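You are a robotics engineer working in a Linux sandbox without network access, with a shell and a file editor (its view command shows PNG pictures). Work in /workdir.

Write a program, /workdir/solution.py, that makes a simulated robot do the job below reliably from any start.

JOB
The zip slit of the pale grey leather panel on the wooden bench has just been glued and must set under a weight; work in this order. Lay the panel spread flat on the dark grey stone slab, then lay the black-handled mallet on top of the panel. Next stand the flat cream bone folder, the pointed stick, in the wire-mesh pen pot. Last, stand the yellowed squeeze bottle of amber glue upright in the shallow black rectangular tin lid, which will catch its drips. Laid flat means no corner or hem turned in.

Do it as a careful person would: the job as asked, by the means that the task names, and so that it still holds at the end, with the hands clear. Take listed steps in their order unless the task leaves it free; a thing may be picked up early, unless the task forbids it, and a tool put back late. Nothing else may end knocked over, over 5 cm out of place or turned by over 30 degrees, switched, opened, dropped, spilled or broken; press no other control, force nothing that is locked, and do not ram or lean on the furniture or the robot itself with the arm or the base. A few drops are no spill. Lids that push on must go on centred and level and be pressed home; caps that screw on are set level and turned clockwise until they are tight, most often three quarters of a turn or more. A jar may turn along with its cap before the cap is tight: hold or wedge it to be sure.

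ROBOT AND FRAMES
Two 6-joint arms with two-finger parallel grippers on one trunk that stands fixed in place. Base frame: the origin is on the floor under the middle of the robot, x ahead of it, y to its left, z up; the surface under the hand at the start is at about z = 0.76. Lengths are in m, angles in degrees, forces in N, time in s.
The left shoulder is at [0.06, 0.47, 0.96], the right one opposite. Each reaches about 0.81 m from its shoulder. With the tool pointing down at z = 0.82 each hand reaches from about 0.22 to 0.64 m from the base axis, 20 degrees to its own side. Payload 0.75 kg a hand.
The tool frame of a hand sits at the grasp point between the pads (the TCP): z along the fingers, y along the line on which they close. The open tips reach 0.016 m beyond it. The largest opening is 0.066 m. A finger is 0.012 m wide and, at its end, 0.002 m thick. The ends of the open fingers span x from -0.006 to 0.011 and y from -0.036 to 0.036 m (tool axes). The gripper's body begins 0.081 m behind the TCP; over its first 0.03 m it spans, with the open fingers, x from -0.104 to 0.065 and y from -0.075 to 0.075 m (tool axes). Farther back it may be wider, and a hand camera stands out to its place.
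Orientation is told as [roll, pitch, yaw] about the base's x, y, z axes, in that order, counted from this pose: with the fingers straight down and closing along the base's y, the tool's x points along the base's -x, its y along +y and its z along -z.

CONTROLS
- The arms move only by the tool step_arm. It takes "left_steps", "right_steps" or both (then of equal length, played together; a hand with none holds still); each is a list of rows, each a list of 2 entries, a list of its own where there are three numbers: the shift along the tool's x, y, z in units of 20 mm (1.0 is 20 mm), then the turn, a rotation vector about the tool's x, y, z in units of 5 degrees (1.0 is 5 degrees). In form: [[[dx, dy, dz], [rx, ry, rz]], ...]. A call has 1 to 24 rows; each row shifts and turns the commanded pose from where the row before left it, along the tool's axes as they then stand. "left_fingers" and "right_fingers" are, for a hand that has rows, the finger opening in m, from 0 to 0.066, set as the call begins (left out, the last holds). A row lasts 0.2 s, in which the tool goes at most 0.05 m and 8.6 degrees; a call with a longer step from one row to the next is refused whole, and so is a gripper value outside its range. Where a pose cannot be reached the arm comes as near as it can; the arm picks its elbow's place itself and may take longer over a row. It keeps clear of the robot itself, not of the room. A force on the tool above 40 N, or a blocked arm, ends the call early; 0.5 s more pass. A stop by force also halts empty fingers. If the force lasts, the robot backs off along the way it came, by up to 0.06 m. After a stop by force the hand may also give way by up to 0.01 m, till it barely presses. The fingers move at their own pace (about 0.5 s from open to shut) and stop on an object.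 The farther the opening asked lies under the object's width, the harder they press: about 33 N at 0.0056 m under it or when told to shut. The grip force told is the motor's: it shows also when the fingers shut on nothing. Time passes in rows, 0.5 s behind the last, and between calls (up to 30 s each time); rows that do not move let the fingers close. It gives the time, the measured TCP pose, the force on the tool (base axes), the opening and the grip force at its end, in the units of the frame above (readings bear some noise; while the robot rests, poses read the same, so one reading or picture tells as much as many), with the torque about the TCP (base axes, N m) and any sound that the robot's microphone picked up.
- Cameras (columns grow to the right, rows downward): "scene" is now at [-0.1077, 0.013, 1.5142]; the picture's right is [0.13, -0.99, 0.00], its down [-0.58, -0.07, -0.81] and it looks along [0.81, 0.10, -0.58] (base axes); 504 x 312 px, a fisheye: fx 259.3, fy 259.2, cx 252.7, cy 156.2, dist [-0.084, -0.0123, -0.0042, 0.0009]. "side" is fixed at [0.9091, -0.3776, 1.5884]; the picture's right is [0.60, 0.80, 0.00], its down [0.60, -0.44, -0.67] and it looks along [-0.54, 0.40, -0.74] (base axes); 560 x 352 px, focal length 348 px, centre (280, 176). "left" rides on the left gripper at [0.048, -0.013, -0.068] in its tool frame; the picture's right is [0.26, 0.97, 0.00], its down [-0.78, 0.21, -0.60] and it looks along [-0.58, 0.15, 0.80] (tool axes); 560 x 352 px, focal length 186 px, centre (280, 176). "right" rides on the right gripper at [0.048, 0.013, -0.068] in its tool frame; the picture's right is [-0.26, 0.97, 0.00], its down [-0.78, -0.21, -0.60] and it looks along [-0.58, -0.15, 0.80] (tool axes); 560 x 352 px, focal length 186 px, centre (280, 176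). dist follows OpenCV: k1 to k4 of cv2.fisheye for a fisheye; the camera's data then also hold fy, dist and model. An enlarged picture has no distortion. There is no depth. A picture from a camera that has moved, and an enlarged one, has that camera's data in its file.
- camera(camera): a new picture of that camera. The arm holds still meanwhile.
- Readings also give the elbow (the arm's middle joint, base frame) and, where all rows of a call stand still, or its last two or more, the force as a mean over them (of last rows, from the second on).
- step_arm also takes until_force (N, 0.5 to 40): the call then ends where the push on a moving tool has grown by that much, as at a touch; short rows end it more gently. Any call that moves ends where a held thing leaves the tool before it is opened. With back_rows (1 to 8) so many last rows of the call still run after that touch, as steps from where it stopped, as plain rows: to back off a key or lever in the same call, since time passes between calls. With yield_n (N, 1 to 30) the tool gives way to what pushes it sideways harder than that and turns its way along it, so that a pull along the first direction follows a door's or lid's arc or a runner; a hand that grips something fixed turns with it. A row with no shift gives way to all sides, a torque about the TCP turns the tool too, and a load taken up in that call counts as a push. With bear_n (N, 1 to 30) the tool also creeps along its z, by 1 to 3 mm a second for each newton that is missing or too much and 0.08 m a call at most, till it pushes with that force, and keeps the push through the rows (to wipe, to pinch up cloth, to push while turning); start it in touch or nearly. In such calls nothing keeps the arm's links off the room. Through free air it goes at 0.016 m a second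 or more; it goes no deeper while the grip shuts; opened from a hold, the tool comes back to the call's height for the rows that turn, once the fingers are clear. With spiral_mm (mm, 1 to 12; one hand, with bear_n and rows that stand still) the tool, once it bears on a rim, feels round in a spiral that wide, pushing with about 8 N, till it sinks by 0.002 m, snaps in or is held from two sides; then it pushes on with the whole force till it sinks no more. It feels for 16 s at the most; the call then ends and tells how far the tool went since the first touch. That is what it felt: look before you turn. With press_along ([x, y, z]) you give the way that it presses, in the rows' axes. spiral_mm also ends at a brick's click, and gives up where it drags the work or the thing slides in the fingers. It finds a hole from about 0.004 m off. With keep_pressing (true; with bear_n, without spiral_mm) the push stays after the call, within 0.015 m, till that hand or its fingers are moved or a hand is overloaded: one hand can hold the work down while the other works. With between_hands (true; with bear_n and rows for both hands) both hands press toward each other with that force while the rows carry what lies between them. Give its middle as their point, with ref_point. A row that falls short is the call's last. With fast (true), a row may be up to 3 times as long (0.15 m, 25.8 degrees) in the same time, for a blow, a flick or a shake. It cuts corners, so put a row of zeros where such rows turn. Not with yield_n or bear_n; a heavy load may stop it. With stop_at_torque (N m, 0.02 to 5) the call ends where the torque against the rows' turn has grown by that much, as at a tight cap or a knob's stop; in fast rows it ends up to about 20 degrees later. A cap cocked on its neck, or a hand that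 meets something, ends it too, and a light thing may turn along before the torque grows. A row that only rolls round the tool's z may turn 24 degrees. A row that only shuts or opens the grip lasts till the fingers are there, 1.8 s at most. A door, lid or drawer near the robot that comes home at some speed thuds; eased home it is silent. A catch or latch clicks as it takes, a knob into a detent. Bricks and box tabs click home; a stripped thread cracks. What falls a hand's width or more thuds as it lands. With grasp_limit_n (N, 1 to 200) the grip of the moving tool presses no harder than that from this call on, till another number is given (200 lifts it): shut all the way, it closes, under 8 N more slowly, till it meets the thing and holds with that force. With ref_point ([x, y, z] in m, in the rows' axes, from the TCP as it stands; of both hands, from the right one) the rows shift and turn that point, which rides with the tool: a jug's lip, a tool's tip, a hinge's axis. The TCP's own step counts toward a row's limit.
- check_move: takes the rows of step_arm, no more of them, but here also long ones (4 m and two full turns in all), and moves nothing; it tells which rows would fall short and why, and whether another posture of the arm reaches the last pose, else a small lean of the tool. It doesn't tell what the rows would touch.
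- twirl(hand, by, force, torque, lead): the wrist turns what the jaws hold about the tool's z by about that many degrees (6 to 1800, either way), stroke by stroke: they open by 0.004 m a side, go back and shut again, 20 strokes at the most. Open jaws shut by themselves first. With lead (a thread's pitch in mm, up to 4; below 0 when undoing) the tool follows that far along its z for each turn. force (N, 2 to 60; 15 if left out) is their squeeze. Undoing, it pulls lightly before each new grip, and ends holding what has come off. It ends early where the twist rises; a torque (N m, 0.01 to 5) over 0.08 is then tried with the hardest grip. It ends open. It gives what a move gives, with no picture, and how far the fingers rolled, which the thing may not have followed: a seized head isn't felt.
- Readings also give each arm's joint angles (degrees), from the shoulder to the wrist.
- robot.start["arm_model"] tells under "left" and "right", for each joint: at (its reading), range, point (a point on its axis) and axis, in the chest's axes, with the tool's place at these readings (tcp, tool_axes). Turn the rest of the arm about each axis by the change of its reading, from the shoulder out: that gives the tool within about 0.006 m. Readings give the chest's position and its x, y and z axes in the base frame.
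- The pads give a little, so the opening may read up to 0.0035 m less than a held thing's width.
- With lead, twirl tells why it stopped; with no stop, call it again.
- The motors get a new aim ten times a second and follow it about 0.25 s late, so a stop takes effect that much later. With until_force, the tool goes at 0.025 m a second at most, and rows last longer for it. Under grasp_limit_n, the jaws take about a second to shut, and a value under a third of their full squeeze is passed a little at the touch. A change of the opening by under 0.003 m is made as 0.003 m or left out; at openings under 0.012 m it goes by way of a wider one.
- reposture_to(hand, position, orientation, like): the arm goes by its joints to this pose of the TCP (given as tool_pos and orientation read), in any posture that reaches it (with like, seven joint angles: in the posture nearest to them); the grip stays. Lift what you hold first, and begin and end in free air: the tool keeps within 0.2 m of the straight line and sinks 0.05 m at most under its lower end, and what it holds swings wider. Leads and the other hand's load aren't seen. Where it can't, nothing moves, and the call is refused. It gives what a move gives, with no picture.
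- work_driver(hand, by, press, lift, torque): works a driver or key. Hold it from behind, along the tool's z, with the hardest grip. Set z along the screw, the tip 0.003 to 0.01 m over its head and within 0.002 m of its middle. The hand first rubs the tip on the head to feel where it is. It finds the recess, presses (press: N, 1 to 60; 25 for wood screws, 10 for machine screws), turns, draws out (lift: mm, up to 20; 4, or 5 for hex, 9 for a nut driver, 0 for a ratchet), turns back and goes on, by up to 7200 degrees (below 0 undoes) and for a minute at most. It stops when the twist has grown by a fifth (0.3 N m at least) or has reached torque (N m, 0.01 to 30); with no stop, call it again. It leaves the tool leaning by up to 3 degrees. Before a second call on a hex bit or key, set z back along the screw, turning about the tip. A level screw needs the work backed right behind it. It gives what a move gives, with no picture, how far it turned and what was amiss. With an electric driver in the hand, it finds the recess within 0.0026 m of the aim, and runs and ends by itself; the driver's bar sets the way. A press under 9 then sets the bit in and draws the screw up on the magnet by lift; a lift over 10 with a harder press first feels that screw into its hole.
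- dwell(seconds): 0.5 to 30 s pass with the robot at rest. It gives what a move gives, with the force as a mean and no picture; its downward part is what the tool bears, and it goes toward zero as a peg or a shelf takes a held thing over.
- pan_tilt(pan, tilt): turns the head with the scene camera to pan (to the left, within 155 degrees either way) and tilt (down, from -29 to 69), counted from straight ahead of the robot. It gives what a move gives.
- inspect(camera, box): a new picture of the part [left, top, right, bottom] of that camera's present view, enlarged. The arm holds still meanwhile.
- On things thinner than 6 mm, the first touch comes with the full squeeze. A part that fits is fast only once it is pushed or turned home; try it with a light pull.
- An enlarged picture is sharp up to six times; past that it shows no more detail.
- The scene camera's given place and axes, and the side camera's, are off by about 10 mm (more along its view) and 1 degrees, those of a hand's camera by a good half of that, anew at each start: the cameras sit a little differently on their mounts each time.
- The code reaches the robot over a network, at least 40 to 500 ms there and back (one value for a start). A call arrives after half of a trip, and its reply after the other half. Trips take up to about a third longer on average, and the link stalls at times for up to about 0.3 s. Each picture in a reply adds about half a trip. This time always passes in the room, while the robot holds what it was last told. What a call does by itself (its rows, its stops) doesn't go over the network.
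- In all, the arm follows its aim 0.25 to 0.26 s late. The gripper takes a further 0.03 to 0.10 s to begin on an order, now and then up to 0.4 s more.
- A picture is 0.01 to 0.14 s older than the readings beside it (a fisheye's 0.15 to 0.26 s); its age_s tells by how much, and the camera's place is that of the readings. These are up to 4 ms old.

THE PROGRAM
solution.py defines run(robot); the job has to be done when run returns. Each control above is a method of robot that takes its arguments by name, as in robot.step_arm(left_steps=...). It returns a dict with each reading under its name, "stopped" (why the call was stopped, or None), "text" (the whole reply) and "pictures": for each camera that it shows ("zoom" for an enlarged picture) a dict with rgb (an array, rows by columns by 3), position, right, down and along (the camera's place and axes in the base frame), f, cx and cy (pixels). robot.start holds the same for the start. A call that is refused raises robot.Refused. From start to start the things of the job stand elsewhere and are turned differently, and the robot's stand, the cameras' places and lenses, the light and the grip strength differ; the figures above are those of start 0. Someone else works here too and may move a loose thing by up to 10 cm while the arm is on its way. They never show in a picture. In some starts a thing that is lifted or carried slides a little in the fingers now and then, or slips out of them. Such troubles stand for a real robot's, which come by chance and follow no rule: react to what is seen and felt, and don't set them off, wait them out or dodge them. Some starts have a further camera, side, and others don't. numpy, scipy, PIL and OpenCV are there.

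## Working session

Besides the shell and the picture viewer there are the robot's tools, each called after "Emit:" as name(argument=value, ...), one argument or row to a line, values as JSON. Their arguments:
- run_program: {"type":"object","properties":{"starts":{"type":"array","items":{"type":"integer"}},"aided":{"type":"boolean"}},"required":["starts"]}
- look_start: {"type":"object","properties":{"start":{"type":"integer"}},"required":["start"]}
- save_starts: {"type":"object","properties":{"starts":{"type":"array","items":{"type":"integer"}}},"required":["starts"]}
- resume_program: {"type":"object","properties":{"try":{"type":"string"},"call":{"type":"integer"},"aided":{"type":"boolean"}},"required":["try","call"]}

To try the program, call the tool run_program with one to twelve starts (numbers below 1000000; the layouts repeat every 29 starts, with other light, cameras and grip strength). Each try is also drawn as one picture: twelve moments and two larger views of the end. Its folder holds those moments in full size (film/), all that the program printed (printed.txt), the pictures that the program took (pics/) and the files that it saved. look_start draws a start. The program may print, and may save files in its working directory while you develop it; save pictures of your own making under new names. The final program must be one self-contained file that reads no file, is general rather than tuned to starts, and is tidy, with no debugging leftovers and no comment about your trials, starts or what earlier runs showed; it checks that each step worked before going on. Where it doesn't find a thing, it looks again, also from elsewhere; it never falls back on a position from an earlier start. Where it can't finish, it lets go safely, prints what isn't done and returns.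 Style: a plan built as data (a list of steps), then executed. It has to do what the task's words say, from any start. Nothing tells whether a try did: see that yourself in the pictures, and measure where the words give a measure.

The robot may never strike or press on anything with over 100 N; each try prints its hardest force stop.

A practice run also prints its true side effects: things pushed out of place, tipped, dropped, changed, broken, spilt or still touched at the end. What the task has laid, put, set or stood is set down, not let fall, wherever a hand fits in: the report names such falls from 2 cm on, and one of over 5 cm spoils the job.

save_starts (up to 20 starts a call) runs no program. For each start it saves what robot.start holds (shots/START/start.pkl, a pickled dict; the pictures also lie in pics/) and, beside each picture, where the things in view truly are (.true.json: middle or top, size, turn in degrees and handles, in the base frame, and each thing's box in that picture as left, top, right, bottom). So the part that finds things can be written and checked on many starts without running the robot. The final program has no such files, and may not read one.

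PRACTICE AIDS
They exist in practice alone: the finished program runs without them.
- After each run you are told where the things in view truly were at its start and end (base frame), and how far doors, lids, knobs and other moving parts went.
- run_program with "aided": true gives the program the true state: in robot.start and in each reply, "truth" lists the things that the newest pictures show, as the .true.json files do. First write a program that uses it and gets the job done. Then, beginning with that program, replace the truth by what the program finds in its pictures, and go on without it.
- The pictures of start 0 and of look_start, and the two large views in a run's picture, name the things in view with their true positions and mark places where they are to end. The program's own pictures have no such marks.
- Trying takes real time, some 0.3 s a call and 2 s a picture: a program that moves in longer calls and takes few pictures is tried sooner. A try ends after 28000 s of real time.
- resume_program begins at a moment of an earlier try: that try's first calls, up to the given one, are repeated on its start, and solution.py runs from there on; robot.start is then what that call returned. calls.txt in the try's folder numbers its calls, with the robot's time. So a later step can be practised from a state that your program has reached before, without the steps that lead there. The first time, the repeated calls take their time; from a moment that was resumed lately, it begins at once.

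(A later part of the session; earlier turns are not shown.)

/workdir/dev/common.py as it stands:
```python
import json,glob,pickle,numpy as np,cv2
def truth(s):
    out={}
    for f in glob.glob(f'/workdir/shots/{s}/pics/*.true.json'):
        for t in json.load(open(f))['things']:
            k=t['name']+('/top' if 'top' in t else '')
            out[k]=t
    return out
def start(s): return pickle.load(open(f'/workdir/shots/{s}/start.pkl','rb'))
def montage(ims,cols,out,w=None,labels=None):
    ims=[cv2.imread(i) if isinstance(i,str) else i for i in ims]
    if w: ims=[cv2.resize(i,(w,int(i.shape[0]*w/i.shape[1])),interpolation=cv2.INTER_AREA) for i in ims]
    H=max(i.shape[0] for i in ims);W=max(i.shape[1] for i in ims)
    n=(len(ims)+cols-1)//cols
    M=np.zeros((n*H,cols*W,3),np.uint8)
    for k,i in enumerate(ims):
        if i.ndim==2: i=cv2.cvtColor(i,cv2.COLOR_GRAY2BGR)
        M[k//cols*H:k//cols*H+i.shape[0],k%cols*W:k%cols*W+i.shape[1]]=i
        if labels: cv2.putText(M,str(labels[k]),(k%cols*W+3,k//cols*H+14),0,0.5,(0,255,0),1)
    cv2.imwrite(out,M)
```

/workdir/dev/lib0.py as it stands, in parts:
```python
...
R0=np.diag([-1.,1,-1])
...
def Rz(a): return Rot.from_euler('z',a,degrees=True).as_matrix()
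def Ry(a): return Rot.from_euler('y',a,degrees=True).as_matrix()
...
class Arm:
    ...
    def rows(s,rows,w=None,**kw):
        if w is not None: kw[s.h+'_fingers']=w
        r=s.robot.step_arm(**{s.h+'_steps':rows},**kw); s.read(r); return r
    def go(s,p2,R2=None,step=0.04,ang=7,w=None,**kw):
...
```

```bash
cd /workdir; grep -v '^{\|^right_[tofgje]\|^head\|^time' runs/004_start11/printed.txt | head -20; cat > dev/ms.py <<'E'
import sys,glob,os; sys.path.insert(0,'/workdir/dev')
from common import *
pat=sys.argv[1]; cols=int(sys.argv[2]) if len(sys.argv)>2 else 3; w=int(sys.argv[3]) if len(sys.argv)>3 else 400
fs=[f for p in pat.split(',') for f in sorted(glob.glob(p))]
montage(fs,cols,'/workdir/dev/v.png',w,[f.split('/')[1][:14]+' '+os.path.basename(f)[:-4] for f in fs]); print(len(fs))
E
python3 dev/ms.py 'runs/004_start11/s0[1-4]*.png,runs/004_start11/pics/0[1-9]*right.png'
```

```text
above right 5.5 [0.3256, -0.2695, 0.8003] [0.2, 0.0, 10.0] F [2.2, 1.1, 4.7] w 0.04 0.0 None {}
touch right 7.7 [0.3231, -0.2661, 0.7787] [0.3, -0.4, 10.3] F [0.1, -1.0, -0.1] w 0.04 0.6 stopped in row 8 (right hand): the force on the tool changed by as much as was asked; the commanded pose now lies on the row's line, as far along as the tool got {}
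left_tool_pos: [0.2839, 0.4705, 1.0476]
left_orientation: [-0.7, 0.3, 0.1]
left_ft_force: [3.4, -1.7, 3.5]
left_ft_torque: [0.09, 0.39, 0.01]
left_gripper_width: 0.066
left_grip_force: 0.1
left_joint angles: [-0.8, -25.4, 0.0, 117.2, 0.7, 88.6, -0.8]
left_elbow: [-0.0149, 0.4688, 1.257]
right joints allow a turn about the tool's z of: [150.0, -200.0]
chest position: [0.0003, 0.0001, 0.96]
chest axes: [[1.0, 0.0, 0.0001], [0.0, 1.0, -0.0001], [-0.0001, 0.0001, 1.0]]
stopped in row 8 (right hand): the force on the tool changed by as much as was asked; the commanded pose now lies on the row's line, as far along as the tool got
bear right 9.3 [0.3248, -0.2647, 0.7785] [0.6, -1.0, 10.4] F [-3.9, -4.1, 15.7] w 0.0397 0.0 None {}
shut right 12.1 [0.3249, -0.2642, 0.778] [0.6, -1.0, 10.4] F [-2.3, -1.0, 10.4] w 0.0 26.1 None {}
left_tool_pos: [0.2838, 0.4706, 1.0472]
left_orientation: [-0.8, 0.2, 0.1]
left_ft_force: [2.0, -0.8, 2.8]
left_mean force: [2.31, -1.23, 2.3]
6
```

View /workdir/dev/v.png

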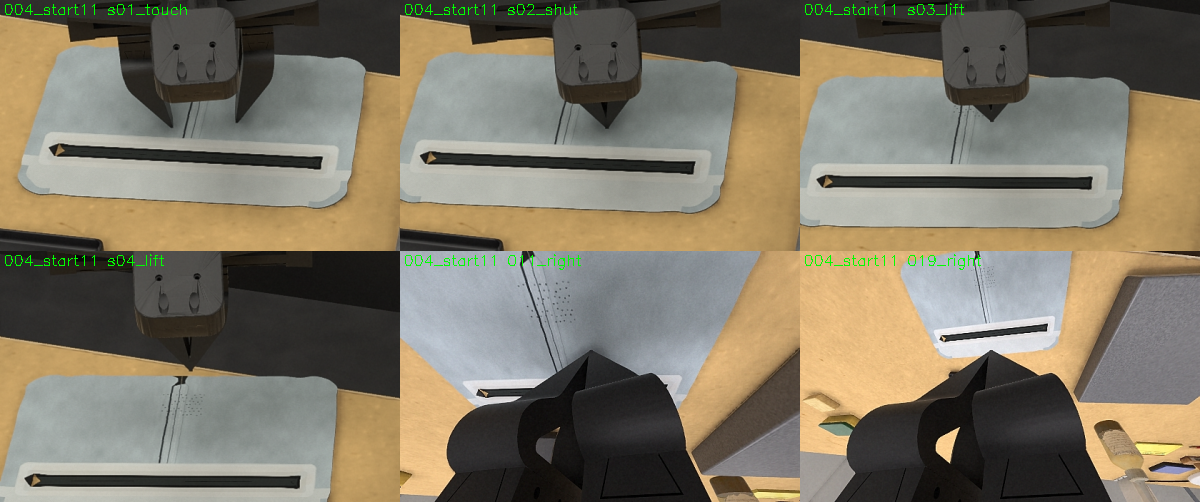

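```bash
cd /workdir; cat > dev/exp3.py <<'E'
def run(robot):
    L,Rr=Arm(robot,'left'),Arm(robot,'right')
    L.go([0.25,0.5,1.05],R0); Rr.go([0.25,-0.5,1.05],R0)
    robot.pan_tilt(pan=0,tilt=50)
    D={'scene':[],'hand':[],'truth':robot.start['truth'],'model':robot.start['arm_model']}
    for v in (125,185):
        for u in (160,220,280,340):
            D['scene'].append(robot.inspect(camera='scene',box=[u-48,v-48,u+48,v+48])['pictures']['zoom'])
    rng=np.random.default_rng(0)
    for a,s in ((Rr,-1),(L,1)):
        poses=[(0.32,0.30,0.98,0,0),(0.32,0.30,0.90,0,0),(0.32,0.15,0.90,0,0),(0.32,0.15,0.90,60,0),(0.32,0.15,0.90,-60,0),(0.32,0.15,0.90,-130,0),(0.32,0.0,0.90,0,0),(0.32,0.15,0.90,0,0),
               (0.32,0.15,0.98,0,0),(0.45,0.1,0.98,0,0),(0.55,0.25,0.98,0,0),(0.6,0.15,0.98,-20,-25),(0.4,0.2,0.98,-20,-30),(0.32,0.25,0.98,0,20),(0.32,0.30,0.98,0,0)]
        for x,y,z,yaw,pit in poses:
            a.go([x,y*s,z],Rz(yaw*s)@Ry(pit)@R0); a.rows([Z]); 
            D['hand'].append((a.h,{k:v for k,v in a.r.items() if k.startswith(a.h)},robot.camera(camera=a.h)['pictures'][a.h]))
        a.go([0.25,0.5*s,1.05],R0)
    pickle.dump(D,open('p.pkl','wb'))
E
cat dev/lib0.py dev/exp3.py > solution.py
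```

```text
(no output)
```

Emit:
run_program(
  starts=[11,3,9],
  aided=true,
)

```text
start 11: the program ran to its end; ended at 107 s after 103 calls; force stops 0; side effects: none; picture: runs/005_start11/film.png
truly, at the start (base frame, m): bag panel in work middle [0.33, -0.267, 0.761], its own corners [[0.241, -0.184, 0.761], [0.272, -0.373, 0.762], [0.403, -0.352, 0.761], [0.372, -0.163, 0.761]], 100% lying open; granite slab top [0.36, -0.015, 0.789], turned -83.0 degrees; two-faced mallet middle [0.686, -0.239, 0.772], turned 35.0 degrees; blunt bone folder middle [0.316, 0.165, 0.763], turned 8.0 degrees; pen pot top [0.5, 0.283, 0.764], turned 132.0 degrees; used glue bottle middle [0.579, 0.033, 0.819], turned -105.0 degrees; ink pad lid top [0.5, -0.32, 0.764], turned 5.0 degrees; granite slab middle [0.36, -0.015, 0.775], turned -83.0 degrees; nozzle cap of the used glue bottle middle [0.579, 0.033, 0.898], turned -105.0 degrees; pen pot middle [0.5, 0.283, 0.809], turned 132.0 degrees; lift-off lid of the ink pad middle [0.5, -0.32, 0.765], turned 5.0 degrees
truly, at the end (base frame, m): bag panel in work middle [0.33, -0.267, 0.761], its own corners [[0.241, -0.184, 0.761], [0.272, -0.373, 0.762], [0.403, -0.352, 0.761], [0.372, -0.163, 0.761]], 100% lying open; granite slab top [0.36, -0.015, 0.789], turned -83.0 degrees; two-faced mallet middle [0.686, -0.239, 0.772], turned 35.0 degrees; blunt bone folder middle [0.316, 0.165, 0.763], turned 8.0 degrees; pen pot top [0.5, 0.283, 0.764], turned 132.0 degrees; used glue bottle middle [0.579, 0.033, 0.819], turned -105.0 degrees; ink pad lid top [0.5, -0.32, 0.764], turned 5.0 degrees; glue brush middle [0.385, -0.726, 0.765], turned -87.0 degrees; lid of the glue pot middle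 [0.41, -0.8, 0.818], turned -90.0 degrees; pen pot middle [0.5, 0.283, 0.809], turned 132.0 degrees; glue pot middle [0.41, -0.8, 0.791], turned -90.0 degrees; lift-off lid of the ink pad middle [0.5, -0.32, 0.765], turned 5.0 degrees

start 3: the program ran to its end; ended at 103 s after 103 calls; force stops 0; side effects: none; picture: runs/005_start3/film.png
truly, at the start (base frame, m): bag panel in work middle [0.28, -0.217, 0.761], its own corners [[0.191, -0.134, 0.761], [0.222, -0.323, 0.762], [0.353, -0.302, 0.761], [0.322, -0.113, 0.761]], 100% lying open; granite slab top [0.335, 0.023, 0.789], turned 99.0 degrees; two-faced mallet middle [0.598, -0.227, 0.772], turned -8.0 degrees; blunt bone folder middle [0.306, 0.312, 0.763], turned -140.0 degrees; pen pot top [0.448, 0.248, 0.764], turned 139.0 degrees; used glue bottle middle [0.666, 0.118, 0.819], turned -122.0 degrees; ink pad lid top [0.415, -0.23, 0.764], turned -90.0 degrees; lift-off lid of the ink pad middle [0.415, -0.23, 0.765], turned -90.0 degrees; granite slab middle [0.335, 0.023, 0.775], turned 99.0 degrees; pen pot middle [0.448, 0.248, 0.809], turned 139.0 degrees; nozzle cap of the used glue bottle middle [0.666, 0.118, 0.898], turned -122.0 degrees
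truly, at the end (base frame, m): bag panel in work middle [0.28, -0.217, 0.761], its own corners [[0.191, -0.134, 0.761], [0.222, -0.323, 0.762], [0.353, -0.302, 0.761], [0.322, -0.113, 0.761]], 100% lying open; granite slab top [0.335, 0.023, 0.789], turned 99.0 degrees; two-faced mallet middle [0.598, -0.227, 0.772], turned -8.0 degrees; blunt bone folder middle [0.306, 0.312, 0.763], turned -140.0 degrees; pen pot top [0.448, 0.248, 0.764], turned 139.0 degrees; used glue bottle middle [0.666, 0.118, 0.819], turned -122.0 degrees; ink pad lid top [0.415, -0.23, 0.764], turned -90.0 degrees; glue brush middle [0.335, -0.676, 0.765], turned -87.0 degrees; lid of the glue pot middle [0.36, -0.75, 0.818], turned -90.0 degrees; glue pot middle [0.36, -0.75, 0.791], turned -90.0 degrees; pen pot middle [0.448, 0.248, 0.809], turned 139.0 degrees; new glue bottle middle [0.5, -0.75, 0.819], turned -70.0 degrees; lift-off lid of the ink pad middle [0.415, -0.23, 0.765], turned -90.0 degrees; steel star stamp middle [0.33, -0.819, 0.767], turned -90.0 degrees; pencil middle [0.58, 0.46, 0.764], turned -80.0 degrees; crepe rubber block middle [0.54, -0.67, 0.769], turned -70.0 degrees

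start 9: the program ran to its end; ended at 145 s after 103 calls; force stops 0; side effects: none; picture: runs/005_start9/film.png
truly, at the start (base frame, m): bag panel in work middle [0.28, -0.317, 0.761], its own corners [[0.191, -0.234, 0.761], [0.222, -0.423, 0.762], [0.353, -0.402, 0.761], [0.322, -0.213, 0.761]], 100% lying open; granite slab top [0.35, -0.07, 0.789], turned -90.0 degrees; two-faced mallet middle [0.714, -0.247, 0.772], turned 71.0 degrees; blunt bone folder middle [0.307, 0.21, 0.763], turned -104.0 degrees; pen pot top [0.532, 0.144, 0.764], turned 74.0 degrees; used glue bottle middle [0.586, -0.086, 0.819], turned 38.0 degrees; ink pad lid top [0.399, -0.316, 0.764], turned 88.0 degrees; pen pot middle [0.532, 0.144, 0.809], turned 74.0 degrees; granite slab middle [0.35, -0.07, 0.775], turned -90.0 degrees; lift-off lid of the ink pad middle [0.399, -0.316, 0.765], turned 88.0 degrees; nozzle cap of the used glue bottle middle [0.586, -0.086, 0.898], turned 38.0 degrees; pad of work tickets middle [0.63, 0.185, 0.763], turned -84.0 degrees; pencil middle [0.58, 0.36, 0.764], turned -80.0 degrees
truly, at the end (base frame, m): bag panel in work middle [0.28, -0.317, 0.761], its own corners [[0.191, -0.234, 0.761], [0.222, -0.423, 0.762], [0.353, -0.402, 0.761], [0.322, -0.213, 0.761]], 100% lying open; granite slab top [0.35, -0.07, 0.789], turned -90.0 degrees; two-faced mallet middle [0.714, -0.247, 0.772], turned 71.0 degrees; blunt bone folder middle [0.307, 0.21, 0.763], turned -104.0 degrees; pen pot top [0.532, 0.144, 0.764], turned 74.0 degrees; used glue bottle middle [0.586, -0.086, 0.819], turned 38.0 degrees; ink pad lid top [0.399, -0.316, 0.764], turned 88.0 degrees; lift-off lid of the ink pad middle [0.399, -0.316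, 0.765], turned 88.0 degrees; glue brush middle [0.335, -0.776, 0.765], turned -87.0 degrees; lid of the glue pot middle [0.36, -0.85, 0.818], turned -90.0 degrees
truly, parts that move: drying fan vanes turns from 0 (shut) to 180 (open) degrees: 0 at the start, 0 to 0 on the way, 0 at the end
```

```bash
cd /workdir; cat > dev/reg.py <<'E'
import sys; sys.path.insert(0,'/workdir/dev')
from common import *
from scipy.spatial.transform import Rotation as Rot
from scipy.optimize import least_squares
def cam(c):
    return np.array(c['position']),np.array([c['right'],c['down'],c['along']]),np.array([[c['f'],0,c['cx']],[0,c['f'],c['cy']],[0,0,1]])
X1,Y1,RES=0.95,0.65,0.001
SH=(800,1300)
def Hm(p,A,K,z=0.76,x1=X1,y1=Y1,res=RES):
    # map pixel (col,row) -> image ; row along -x, col along -y
    return K@A@np.array([[0,-res,x1-p[0]],[-res,0,y1-p[1]],[0,0,z-p[2]]])
def ortho(img,p,A,K,z=0.76):
    H=Hm(p,A,K,z)
    o=cv2.warpPerspective(img,H,SH[::-1],flags=cv2.INTER_LINEAR|cv2.WARP_INVERSE_MAP)
    return o
def mosaic(cs,z=0.76):
    acc=np.zeros(SH+(3,),np.float32);W=np.zeros(SH,np.float32)
    for c in cs:
        h,w=c['rgb'].shape[:2]; wt=np.minimum.outer(np.minimum(np.arange(h),np.arange(h)[::-1]),np.minimum(np.arange(w),np.arange(w)[::-1])).astype(np.float32)
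        ww=ortho(wt,*cam(c),z); acc+=ortho(c['rgb'].astype(np.float32),*cam(c),z)*ww[...,None]; W+=ww
    return (acc/np.maximum(W,1e-6)[...,None]).astype(np.uint8),W>0
def band(g,a=1.2,b=6):
    g=np.log(g.astype(np.float32).mean(2)+10)
    return cv2.GaussianBlur(g,(0,0),a)-cv2.GaussianBlur(g,(0,0),b)
if __name__=='__main__':
    D=pickle.load(open('/workdir/runs/005_start11/p.pkl','rb'))
    M,ok=mosaic(D['scene'])
    c=D['hand'][10][2]; o=ortho(c['rgb'],*cam(c))
    f=lambda x:np.clip(128+band(x)*5000,0,255).astype(np.uint8)
    s=np.s_[250:750,600:1200]
    montage([M[s][:,:,::-1],o[s][:,:,::-1],f(M)[s],f(o)[s]],2,'/workdir/dev/v.png')
E
python3 dev/reg.py
```

```text
(no output)
```

View /workdir/dev/v.png

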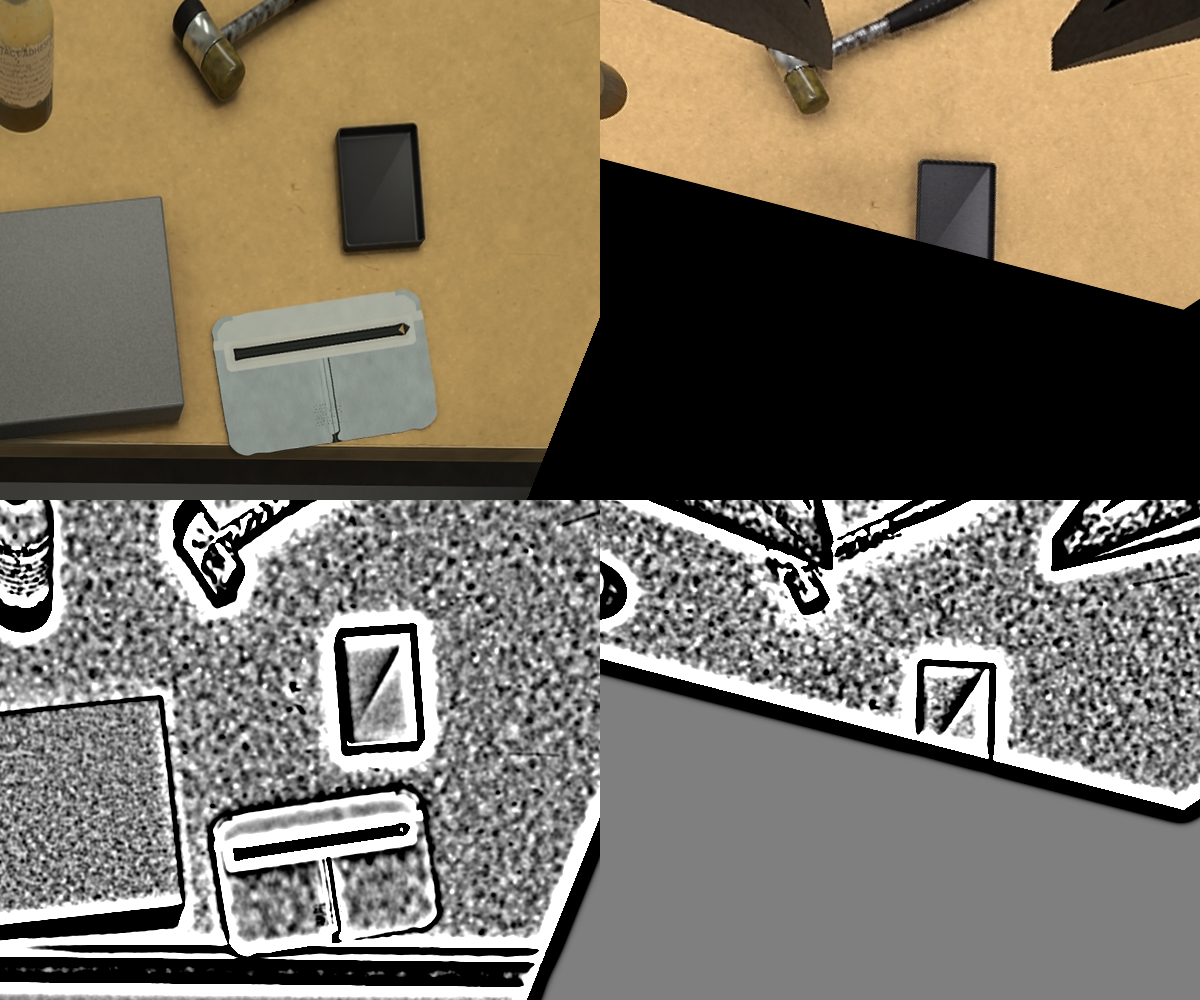

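```bash
cd /workdir; cat >> dev/reg.py <<'E'
def woodmask(rgb,valid=None):
    l=np.log(cv2.GaussianBlur(rgb.astype(np.float32),(0,0),1.0)+8)
    a=l[...,0]-l[...,2]; b=l[...,1]-0.5*(l[...,0]+l[...,2]); 
    m=(a>0.25)&(l[...,0]>4.3)
    a0,b0=np.median(a[m]),np.median(b[m])
    return (abs(a-a0)<0.3*a0)&(abs(b-b0)<0.07)&(l[...,0]>np.median(l[...,0][m])-0.6)
def grain(rgb):
    m=cv2.erode(woodmask(rgb).astype(np.uint8),np.ones((7,7),np.uint8)).astype(np.float32)
    g=np.log(rgb.astype(np.float32).mean(2)+10)
    nb=lambda s: cv2.GaussianBlur(g*m,(0,0),s)/np.maximum(cv2.GaussianBlur(m,(0,0),s),1e-3)
    d=(nb(1.3)-nb(4))*m
    s=1.5*np.median(abs(d[m>0]))
    return np.clip(d/s,-2.5,2.5).astype(np.float32),m
def register(G,c,p,A,K,verbose=False):
    for it,(search,half) in enumerate(((70,20),(12,20),(4,20))):
        g,m=grain(ortho(c['rgb'],p,A,K))
        src=[];dst=[];sc=[]
        cr,cc=(X1-p[0])/RES,(Y1-p[1])/RES
        for r in range(half,SH[0]-half,25):
            for q in range(half,SH[1]-half,25):
                if np.hypot(r-cr,q-cc)*RES>1.5*(p[2]-0.76): continue
                if m[r-half:r+half+1,q-half:q+half+1].mean()<0.7: continue
                r0,q0=max(r-half-search,0),max(q-half-search,0)
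                W=G[r0:r+half+search+1,q0:q+half+search+1]; t=g[r-half:r+half+1,q-half:q+half+1]
                s=cv2.matchTemplate(W,t,cv2.TM_CCORR)/(t*t).sum()
                _,mx,_,(x,y)=cv2.minMaxLoc(s)
                if 0<x<s.shape[1]-1 and 0<y<s.shape[0]-1 and mx>0.25:
                    dx=0.5*(s[y,x-1]-s[y,x+1])/(s[y,x-1]+s[y,x+1]-2*mx); dy=0.5*(s[y-1,x]-s[y+1,x])/(s[y-1,x]+s[y+1,x]-2*mx)
                    src.append((q,r)); dst.append((q0+x+dx+half,r0+y+dy+half)); sc.append(mx)
        src=np.array(src,float);dst=np.array(dst,float)
        if len(src)<8: return None
        H,inl=cv2.findHomography(src,dst,cv2.RANSAC,3.0 if it==0 else 1.5,maxIters=5000); inl=inl.ravel()>0
        if verbose: print(it,len(src),inl.sum(),np.median(np.array(sc)[inl]))
        if inl.sum()<8: return None
        uv=cv2.perspectiveTransform(src[inl][None],Hm(p,A,K))[0]
        P=np.c_[X1-dst[inl,1]*RES,Y1-dst[inl,0]*RES,np.full(inl.sum(),0.76)]
        rays=np.c_[uv,np.ones(len(uv))]@np.linalg.inv(K).T@A
        def res(x):
            d=rays@Rot.from_rotvec(x[3:]).as_matrix().T; o=p+x[:3]
            return ((o+d*((0.76-o[2])/d[:,2:3])-P)[:,:2]).ravel()*1000
        s=least_squares(res,np.zeros(6),loss='soft_l1',f_scale=0.5,x_scale=0.01)
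        p=p+s.x[:3]; A=A@Rot.from_rotvec(s.x[3:]).as_matrix().T
    return p,A,inl.sum(),len(src),np.sqrt(np.mean(s.fun**2)),np.median(np.array(sc)[inl]),uv,P
E
cat > dev/reg2.py <<'E'
from reg import *
import time
np.set_printoptions(precision=1,suppress=True,linewidth=200)
for run in sys.argv[1:]:
    D=pickle.load(open(f'/workdir/runs/{run}/p.pkl','rb'))
    M,ok=mosaic(D['scene']); G,_=grain(M); out=[]
    for h,r,c in D['hand']:
        p,A,K=cam(c); t=time.time(); o=register(G,c,p,A,K); out.append(o)
        if o is None: print(h,'fail'); continue
        p2,A2=o[:2]; dR=A2.T@A; tcp=np.array(r[h+'_tool_pos']); Rt=Rot.from_euler('xyz',r[h+'_orientation'],degrees=True).as_matrix()@np.diag([-1.,1,-1])
        rv=Rot.from_matrix(dR).as_rotvec(degrees=True)
        print(h[0],np.round(tcp*100),np.round(r[h+'_orientation']),'n',o[2],o[3],'rms %.2f ncc %.2f'%o[4:6],'dtcp',(p2+dR@(tcp-p)-tcp)*1000,'rot',rv,'tool',Rt.T@rv)
    pickle.dump(out,open(f'/workdir/runs/{run}/reg.pkl','wb'))
E
sed -i 's/^if __name__==.__main__.:/if False:/' dev/reg.py; cd dev; time python3 reg2.py 005_start11
```

```text
r [ 31. -30.  98.] [-0. -0. -0.] n 137 137 rms 0.43 ncc 0.68 dtcp [ 8.4 -1.   5.6] rot [-3.4 -3.1  8.2] tool [ 3.4 -3.2 -8.2]
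r [ 33. -30.  91.] [ 0. -1. -0.] n 79 79 rms 0.38 ncc 0.74 dtcp [7.6 1.3 5.3] rot [-3.3 -2.8  9. ] tool [ 3.1 -2.8 -9. ]
r [ 32. -16.  90.] [-0.  0.  0.] n 66 66 rms 0.32 ncc 0.71 dtcp [8.5 6.  5.8] rot [-2.3 -3.4  8.7] tool [ 2.3 -3.5 -8.7]
r [ 32. -15.  90.] [ -1.   0. -60.] n 40 40 rms 0.38 ncc 0.70 dtcp [13.3  3.1  5.6] rot [-2.2 -2.9  8.6] tool [-1.4 -3.5 -8.6]
r [ 32. -15.  90.] [ 0.  0. 59.] n 48 48 rms 0.26 ncc 0.81 dtcp [4.4 2.7 4.1] rot [-1.9 -4.   8.8] tool [ 4.5 -0.4 -8.8]
r [ 32. -15.  90.] [  0.   0. 130.] n 24 24 rms 0.28 ncc 0.77 dtcp [ 4.3 -1.8  4.9] rot [-1.7 -3.8  8.5] tool [ 1.8  3.8 -8.5]
r [32. -0. 91.] [ 0. -1.  0.] n 52 52 rms 0.39 ncc 0.71 dtcp [8.4 9.6 4. ] rot [-2.2 -4.5  7.4] tool [ 2.1 -4.4 -7.5]
r [ 32. -15.  89.] [-1.  1. -0.] n 50 53 rms 0.29 ncc 0.69 dtcp [8.7 5.6 4.6] rot [-2.3 -3.5  8.9] tool [ 2.4 -3.7 -8.8]
r [ 32. -15.  98.] [-0.  0. -0.] n 174 176 rms 0.61 ncc 0.69 dtcp [9.7 5.8 5.7] rot [-2.7 -3.9  7.5] tool [ 2.8 -3.9 -7.5]
r [ 45. -10.  99.] [ 1. -1. -0.] n 279 281 rms 0.72 ncc 0.75 dtcp [10.   6.3  5.8] rot [-3.4 -3.7  5.9] tool [ 3.3 -3.6 -6.1]
r [ 55. -25.  98.] [ 0. -0.  0.] n 269 274 rms 0.68 ncc 0.80 dtcp [9.4 2.4 5.2] rot [-4.2 -2.6  6.3] tool [ 4.2 -2.5 -6.3]
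r [ 60. -15.  98.] [ -0. -24.  20.] n 181 183 rms 0.45 ncc 0.80 dtcp [7.4 5.7 6.2] rot [-6.  -4.2  5.5] tool [ 4.1 -1.9 -7.9]
r [ 40. -20.  97.] [ -1. -30.  20.] n 118 119 rms 0.29 ncc 0.74 dtcp [4.1 8.2 7.6] rot [-5.5 -4.7  7.4] tool [ 2.2 -2.6 -9.7]
r [ 32. -25.  99.] [ 1. 19.  1.] n 168 169 rms 0.55 ncc 0.73 dtcp [ 9.7 -0.6  2.1] rot [-1.6 -3.1  7.6] tool [ 4.1 -2.9 -6.7]
r [ 32. -30.  97.] [-1.  1.  0.] n 140 141 rms 0.44 ncc 0.70 dtcp [ 8.3 -0.9  5.8] rot [-3.3 -3.1  8.2] tool [ 3.5 -3.1 -8.1]
l [31. 30. 98.] [0. 0. 0.] n 173 176 rms 0.48 ncc 0.71 dtcp [2.7 2.7 7.5] rot [-2.9  1.5  2.8] tool [ 2.9  1.5 -2.8]
l [32. 30. 90.] [-0. -1.  0.] n 129 129 rms 0.45 ncc 0.75 dtcp [3.9 4.2 5.6] rot [-2.8  1.2  3.5] tool [ 2.7  1.2 -3.5]
l [32. 16. 90.] [ 0.  0. -1.] n 112 112 rms 0.41 ncc 0.72 dtcp [1.8 2.3 4.5] rot [-2.1  1.8  3.4] tool [ 2.1  1.8 -3.3]
l [32. 15. 90.] [ 0. -0. 60.] n 102 102 rms 0.28 ncc 0.74 dtcp [ 1.6 -3.5  5.6] rot [-1.9  2.2  3.3] tool [-0.9  2.8 -3.3]
l [32. 15. 90.] [ -0.   0. -60.] n 66 67 rms 0.34 ncc 0.63 dtcp [7.  4.8 4.9] rot [-2.4  2.1  3.3] tool [ 3.  -1.  -3.3]
l [32. 15. 90.] [  -0.    0. -130.] n 45 45 rms 0.32 ncc 0.74 dtcp [12.3  1.1  6. ] rot [-2.4  2.7  3.3] tool [ 0.5 -3.5 -3.3]
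l [32.  0. 90.] [-0. -0. -0.] n 69 69 rms 0.36 ncc 0.71 dtcp [0.3 2.9 4.6] rot [-2.   2.5  2.2] tool [ 2.   2.5 -2.3]
l [32. 15. 89.] [1. 1. 0.] n 108 108 rms 0.36 ncc 0.72 dtcp [1.9 2.3 4.7] rot [-2.1  1.8  3.3] tool [ 2.1  1.9 -3.2]
l [32. 15. 98.] [0. 0. 0.] n 191 195 rms 0.55 ncc 0.68 dtcp [0.5 3.3 6.7] rot [-2.4  2.2  2.4] tool [ 2.4  2.2 -2.4]
l [45. 10. 99.] [-1. -1. -0.] n 303 305 rms 0.72 ncc 0.71 dtcp [3.7 3.1 6.4] rot [-2.8  1.9  1.2] tool [ 2.8  1.9 -1.3]
l [55. 25. 98.] [-1. -0. -0.] n 251 251 rms 0.68 ncc 0.76 dtcp [8.5 5.4 6.5] rot [-3.4  1.   1.4] tool [ 3.4  0.9 -1.4]
l [60. 15. 98.] [  0. -24. -20.] n 176 177 rms 0.56 ncc 0.65 dtcp [10.7  7.   4.1] rot [-3.6  1.6  1.3] tool [ 3.1  0.3 -2.8]
l [40. 20. 97.] [  1. -30. -21.] n 118 119 rms 0.44 ncc 0.68 dtcp [6.4 8.6 1.9] rot [-3.2  1.9  2.8] tool [ 1.8  0.7 -4.3]
l [32. 25. 99.] [-1. 19. -1.] n 196 202 rms 0.44 ncc 0.76 dtcp [ 4.7  1.6 10.1] rot [-2.6  1.5  2.6] tool [ 3.3  1.4 -1.7]
l [32. 30. 97.] [ 0.  1. -0.] n 173 177 rms 0.51 ncc 0.73 dtcp [3.1 2.5 7.2] rot [-2.9  1.3  2.8] tool [ 3.   1.3 -2.8]
real	0m19.530s
user	0m19.205s
sys	0m1.127s
```

```bash
cd /workdir/dev; python3 reg2.py 005_start3 005_start9 | awk 'NR%5==1 || /fail/'; cat > fit1.py <<'E'
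from reg import *
np.set_printoptions(precision=2,suppress=True,linewidth=200)
J=[0,1,3,4,5,6]
def fk(m,q):
    R=np.eye(3);t=np.zeros(3);ax=[];pt=[]
    for j in J:
        a=np.array(m['axis'][j]);a=a/np.linalg.norm(a);p=np.array(m['point'][j])+[0,0,0.96]
        ax.append(R@a);pt.append(R@p+t)
        Rj=Rot.from_rotvec(a*np.radians(q[j]-m['at'][j])).as_matrix()
        t=t+R@(p-Rj@p);R=R@Rj
    return R@(np.array(m['tcp'])+[0,0,0.96])+t,R@np.array(m['tool_axes']).T,np.array(ax),np.array(pt)
E=lambda v:Rot.from_rotvec(v,degrees=True).as_matrix()
def run(name,use,sag):
    D=pickle.load(open(f'/workdir/runs/{name}/p.pkl','rb')); O=pickle.load(open(f'/workdir/runs/{name}/reg.pkl','rb'))
    ps=D['scene'][0]['position']; obs=[]
    for (h,r,c),o in zip(D['hand'],O):
        if o is None: continue
        p,A,K=cam(c); tcp=np.array(r[h+'_tool_pos']); Rt=Rot.from_euler('xyz',r[h+'_orientation'],degrees=True).as_matrix()@np.diag([-1.,1,-1])
        i=np.linspace(0,len(o[6])-1,25).astype(int)
        rays=np.c_[o[6][i],np.ones(25)]@np.linalg.inv(K).T@A@Rt
        q=np.array(r[h+'_joint angles']); f=fk(D['model'][h],q)
        obs.append((h,q,tcp,Rt,Rt.T@(p-tcp),rays,o[7][i]-ps,f))
    def hit(o,d): return (o+d*((0.76-o[2])/d[:,2:3]))[:,:2]
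    def one(x,ob):
        h,q,tcp,Rt,cp,rays,srays,f=ob; y=x[6:24] if h=='left' else x[24:42]
        qq=q.copy(); qq[J]+=y[:6]
        com=f[0]-0.1*f[1][:,2]
        tq=np.einsum('ij,ij->i',np.cross(com-f[3],[0,0,-1]),f[2]); qq[J]+=y[12:18]*tq/np.array([1,.4,.3,.1,.1,1])
        p2,R2=fk(D['model'][h],qq)[:2]; p2=tcp+p2-f[0]; R2=R2@f[1].T@Rt
        a=hit(p2+R2@(cp+y[6:9]/1000),rays@(R2@E(y[9:12])).T)
        b=hit(ps+x[:3]/1000,srays@E(x[3:6]).T)
        return (a-b)*1000,p2-tcp,Rot.from_matrix(R2@Rt.T).as_rotvec(degrees=True)
    arm=[3]*6+[5]*3+[.6]*3+[sag]*6
    pri=np.array([10]*3+[1]*3+arm+arm)
    s=least_squares(lambda x:np.concatenate([one(x,o)[0].ravel() for k,o in enumerate(obs) if use is None or k%15 in use]+[x/pri]),np.zeros(42))
    x=s.x; print(name,'scene',x[:6]);print(' L',x[6:24]);print(' R',x[24:])
    print(' rms',np.array([np.sqrt(np.mean(one(x,o)[0]**2)) for o in obs]).round(1))
    print(' fkerr',max(np.linalg.norm(o[7][0]-o[2]) for o in obs), 'dp',np.abs([one(x,o)[1] for o in obs]).max(0)*1000)
    return x
if __name__=='__main__':
  for n in ['005_start11','005_start3','005_start9']:
    run(n,None,1e-3); run(n,None,0.5)
E
time python3 fit1.py
```

```text
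r [ 31. -30.  98.] [-0.  0. -0.] n 177 180 rms 0.50 ncc 0.68 dtcp [-27.3   8.7   1. ] rot [-0.7  0.7  2.7] tool [ 0.7  0.6 -2.7]
r [ 32. -15.  90.] [  0.  -0. 130.] n 49 50 rms 0.30 ncc 0.91 dtcp [-18.   -0.4   1.1] rot [-0.3 -0.7  2.9] tool [ 0.3  0.8 -2.9]
r [ 55. -25.  98.] [ 0. -0.  0.] n 314 316 rms 0.63 ncc 0.83 dtcp [-31.9  10.1   0.8] rot [-1.1  1.1  2. ] tool [ 1.1  1.1 -2. ]
l [32. 30. 98.] [0. 0. 0.] n 165 166 rms 0.46 ncc 0.66 dtcp [-16.9   0.2  -3.2] rot [-1.3  1.3 -0.8] tool [1.3 1.3 0.8]
l [32. 15. 90.] [  -0.    0. -130.] n 52 52 rms 0.32 ncc 0.70 dtcp [-19.3   2.2  -3. ] rot [-1.9  1.6 -0.7] tool [-0.  -2.4  0.7]
l [55. 25. 98.] [-0.  0.  0.] n 278 283 rms 0.59 ncc 0.70 dtcp [-21.5   0.1  -4.5] rot [-1.4  1.3 -1.5] tool [1.4 1.3 1.5]
r [ 31. -30.  98.] [-0. -0. -0.] n 141 142 rms 0.38 ncc 0.73 dtcp [-7.2 -6.   7.9] rot [-0.8 -2.3  5.9] tool [ 0.8 -2.3 -5.9]
r [ 32. -15.  90.] [  0.  -0. 130.] n 33 33 rms 0.20 ncc 0.87 dtcp [ 0.8 -8.2  6.3] rot [-1.1 -1.6  6. ] tool [ 0.5  1.9 -6. ]
r [ 55. -25.  98.] [ 0.  0. -0.] n 300 301 rms 0.71 ncc 0.83 dtcp [-2.4  0.2  7.2] rot [-1.4 -2.   4.7] tool [ 1.4 -2.  -4.7]
l [31. 30. 98.] [0. 0. 0.] n 237 243 rms 0.50 ncc 0.72 dtcp [-2.1  6.3 11.7] rot [ 2.1 -2.2 -2.1] tool [-2.1 -2.2  2.1]
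l [32. 15. 90.] [  -0.    0. -130.] n 90 90 rms 0.33 ncc 0.73 dtcp [2.2 8.6 7.8] rot [ 1.8 -1.5 -2.6] tool [0.  2.4 2.6]
l [55. 25. 98.] [-0.  0. -0.] n 247 254 rms 0.65 ncc 0.85 dtcp [ 2.7  3.6 10.2] rot [ 2.4 -1.9 -1.1] tool [-2.4 -1.9  1.1]
005_start11 scene [ 2.22  0.69 -8.   -0.37  0.17  0.39]
 L [-1.16  0.05 -0.5   3.6   0.14  1.    3.43  3.88  0.18  0.11 -0.14 -0.11 -0.    0.    0.    0.   -0.    0.  ]
 R [ 1.39  0.22 -0.27 -4.28 -0.65 -5.58 -1.08  5.87 -1.97  0.62 -0.17 -0.33 -0.   -0.   -0.   -0.   -0.   -0.  ]
 rms [0.4 0.4 0.3 0.4 0.3 0.4 0.4 0.2 0.4 0.5 0.4 0.4 0.3 0.4 0.4 0.5 0.4 0.4 0.4 0.4 0.4 0.5 0.4 0.6 0.4 0.6 0.6 0.5 0.4 0.4]
 fkerr 0.000591095398859691 dp [7.1  6.33 4.57]
005_start11 scene [ 2.12  1.01 -7.89 -0.39  0.16  0.39]
 L [-1.2   0.11 -0.67  3.62  0.09  0.93  3.65  3.88 -0.23  0.11 -0.18 -0.12 -0.   -0.02  0.21 -0.05 -0.21  0.  ]
 R [ 1.37  0.5  -0.24 -4.28 -0.68 -5.57 -0.86  5.79 -2.98  0.62 -0.2  -0.34  0.   -0.09 -0.13 -0.17 -0.05  0.  ]
 rms [0.4 0.4 0.3 0.4 0.3 0.3 0.4 0.2 0.3 0.4 0.5 0.5 0.3 0.3 0.3 0.5 0.5 0.4 0.4 0.4 0.4 0.5 0.4 0.6 0.4 0.5 0.5 0.4 0.4 0.4]
 fkerr 0.000591095398859691 dp [7.69 6.22 4.29]
005_start3 scene [ 1.11 -5.07  5.98 -0.27 -0.9   0.28]
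 L [-0.49 -0.22 -0.06  1.78  0.14 -1.2   0.41  0.29  1.09 -0.31 -0.18  0.05 -0.   -0.    0.    0.    0.   -0.  ]
 R [ 0.18 -0.41  0.6  -1.05 -0.08 -2.23  6.12  2.86 -7.34  0.22  0.47 -0.05  0.   -0.    0.    0.    0.   -0.  ]
 rms [0.3 0.4 0.4 0.5 0.4 0.3 0.7 0.4 0.3 0.4 0.5 0.7 0.6 0.5 0.4 0.4 0.4 0.4 0.5 0.5 0.4 0.5 0.4 0.5 0.6 0.6 0.8 0.5 0.5 0.5]
 fkerr 0.0008991779783415751 dp [2.12 3.79 2.91]
005_start3 scene [ 1.41 -4.57  5.51 -0.29 -0.91  0.29]
 L [-0.56 -0.11 -0.53  1.82  0.18 -1.31  0.59  0.34  1.29 -0.3  -0.24  0.02  0.   -0.08  0.44  0.18 -0.22  0.  ]
 R [ 0.17  0.11  0.16 -1.03  0.03 -2.26  6.47  2.62 -7.86  0.19  0.4  -0.03 -0.   -0.23  0.17  0.01 -0.09 -0.  ]
 rms [0.3 0.5 0.4 0.4 0.3 0.3 0.5 0.3 0.4 0.4 0.5 0.7 0.5 0.4 0.3 0.3 0.5 0.4 0.5 0.4 0.4 0.5 0.3 0.5 0.6 0.5 0.7 0.4 0.5 0.4]
 fkerr 0.0008991779783415751 dp [1.82 3.19 3.08]
005_start9 scene [ 14.89   8.88 -17.69  -0.49   0.11  -0.2 ]
 L [ 0.95  0.19 -0.26 -3.22 -0.19 -0.21  3.15 -2.73 -1.77  0.65 -0.32  0.09  0.   -0.    0.    0.    0.   -0.  ]
 R [ 1.08  0.18 -0.12 -2.43 -0.7  -3.85  5.61  3.42 -1.12 -0.38 -0.4  -0.1   0.   -0.   -0.   -0.    0.    0.  ]
 rms [0.4 0.5 0.3 0.3 0.3 0.5 0.4 0.3 0.4 0.3 0.3 0.4 0.3 0.4 0.3 0.3 0.3 0.2 0.4 0.3 0.3 0.3 0.3 0.3 0.4 0.4 0.3 0.5 0.4 0.3]
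 fkerr 0.0007638252197241555 dp [4.96 5.5  2.65]
005_start9 scene [ 14.75   9.07 -17.49  -0.51   0.1   -0.2 ]
 L [ 0.94  0.32 -0.34 -3.22 -0.16 -0.23  3.27 -2.63 -1.93  0.66 -0.34  0.08  0.   -0.07  0.02 -0.01 -0.02 -0.  ]
 R [ 1.09  0.39  0.05 -2.46 -0.71 -3.82  5.73  3.26 -1.97 -0.4  -0.4  -0.09 -0.   -0.07 -0.26 -0.21  0.07  0.  ]
 rms [0.4 0.4 0.3 0.3 0.3 0.4 0.4 0.2 0.4 0.3 0.3 0.4 0.3 0.3 0.3 0.3 0.3 0.2 0.4 0.3 0.3 0.3 0.3 0.3 0.4 0.4 0.3 0.5 0.4 0.3]
 fkerr 0.0007638252197241555 dp [5.17 5.83 3.26]
real	0m18.952s
user	0m23.615s
sys	0m0.168s
```

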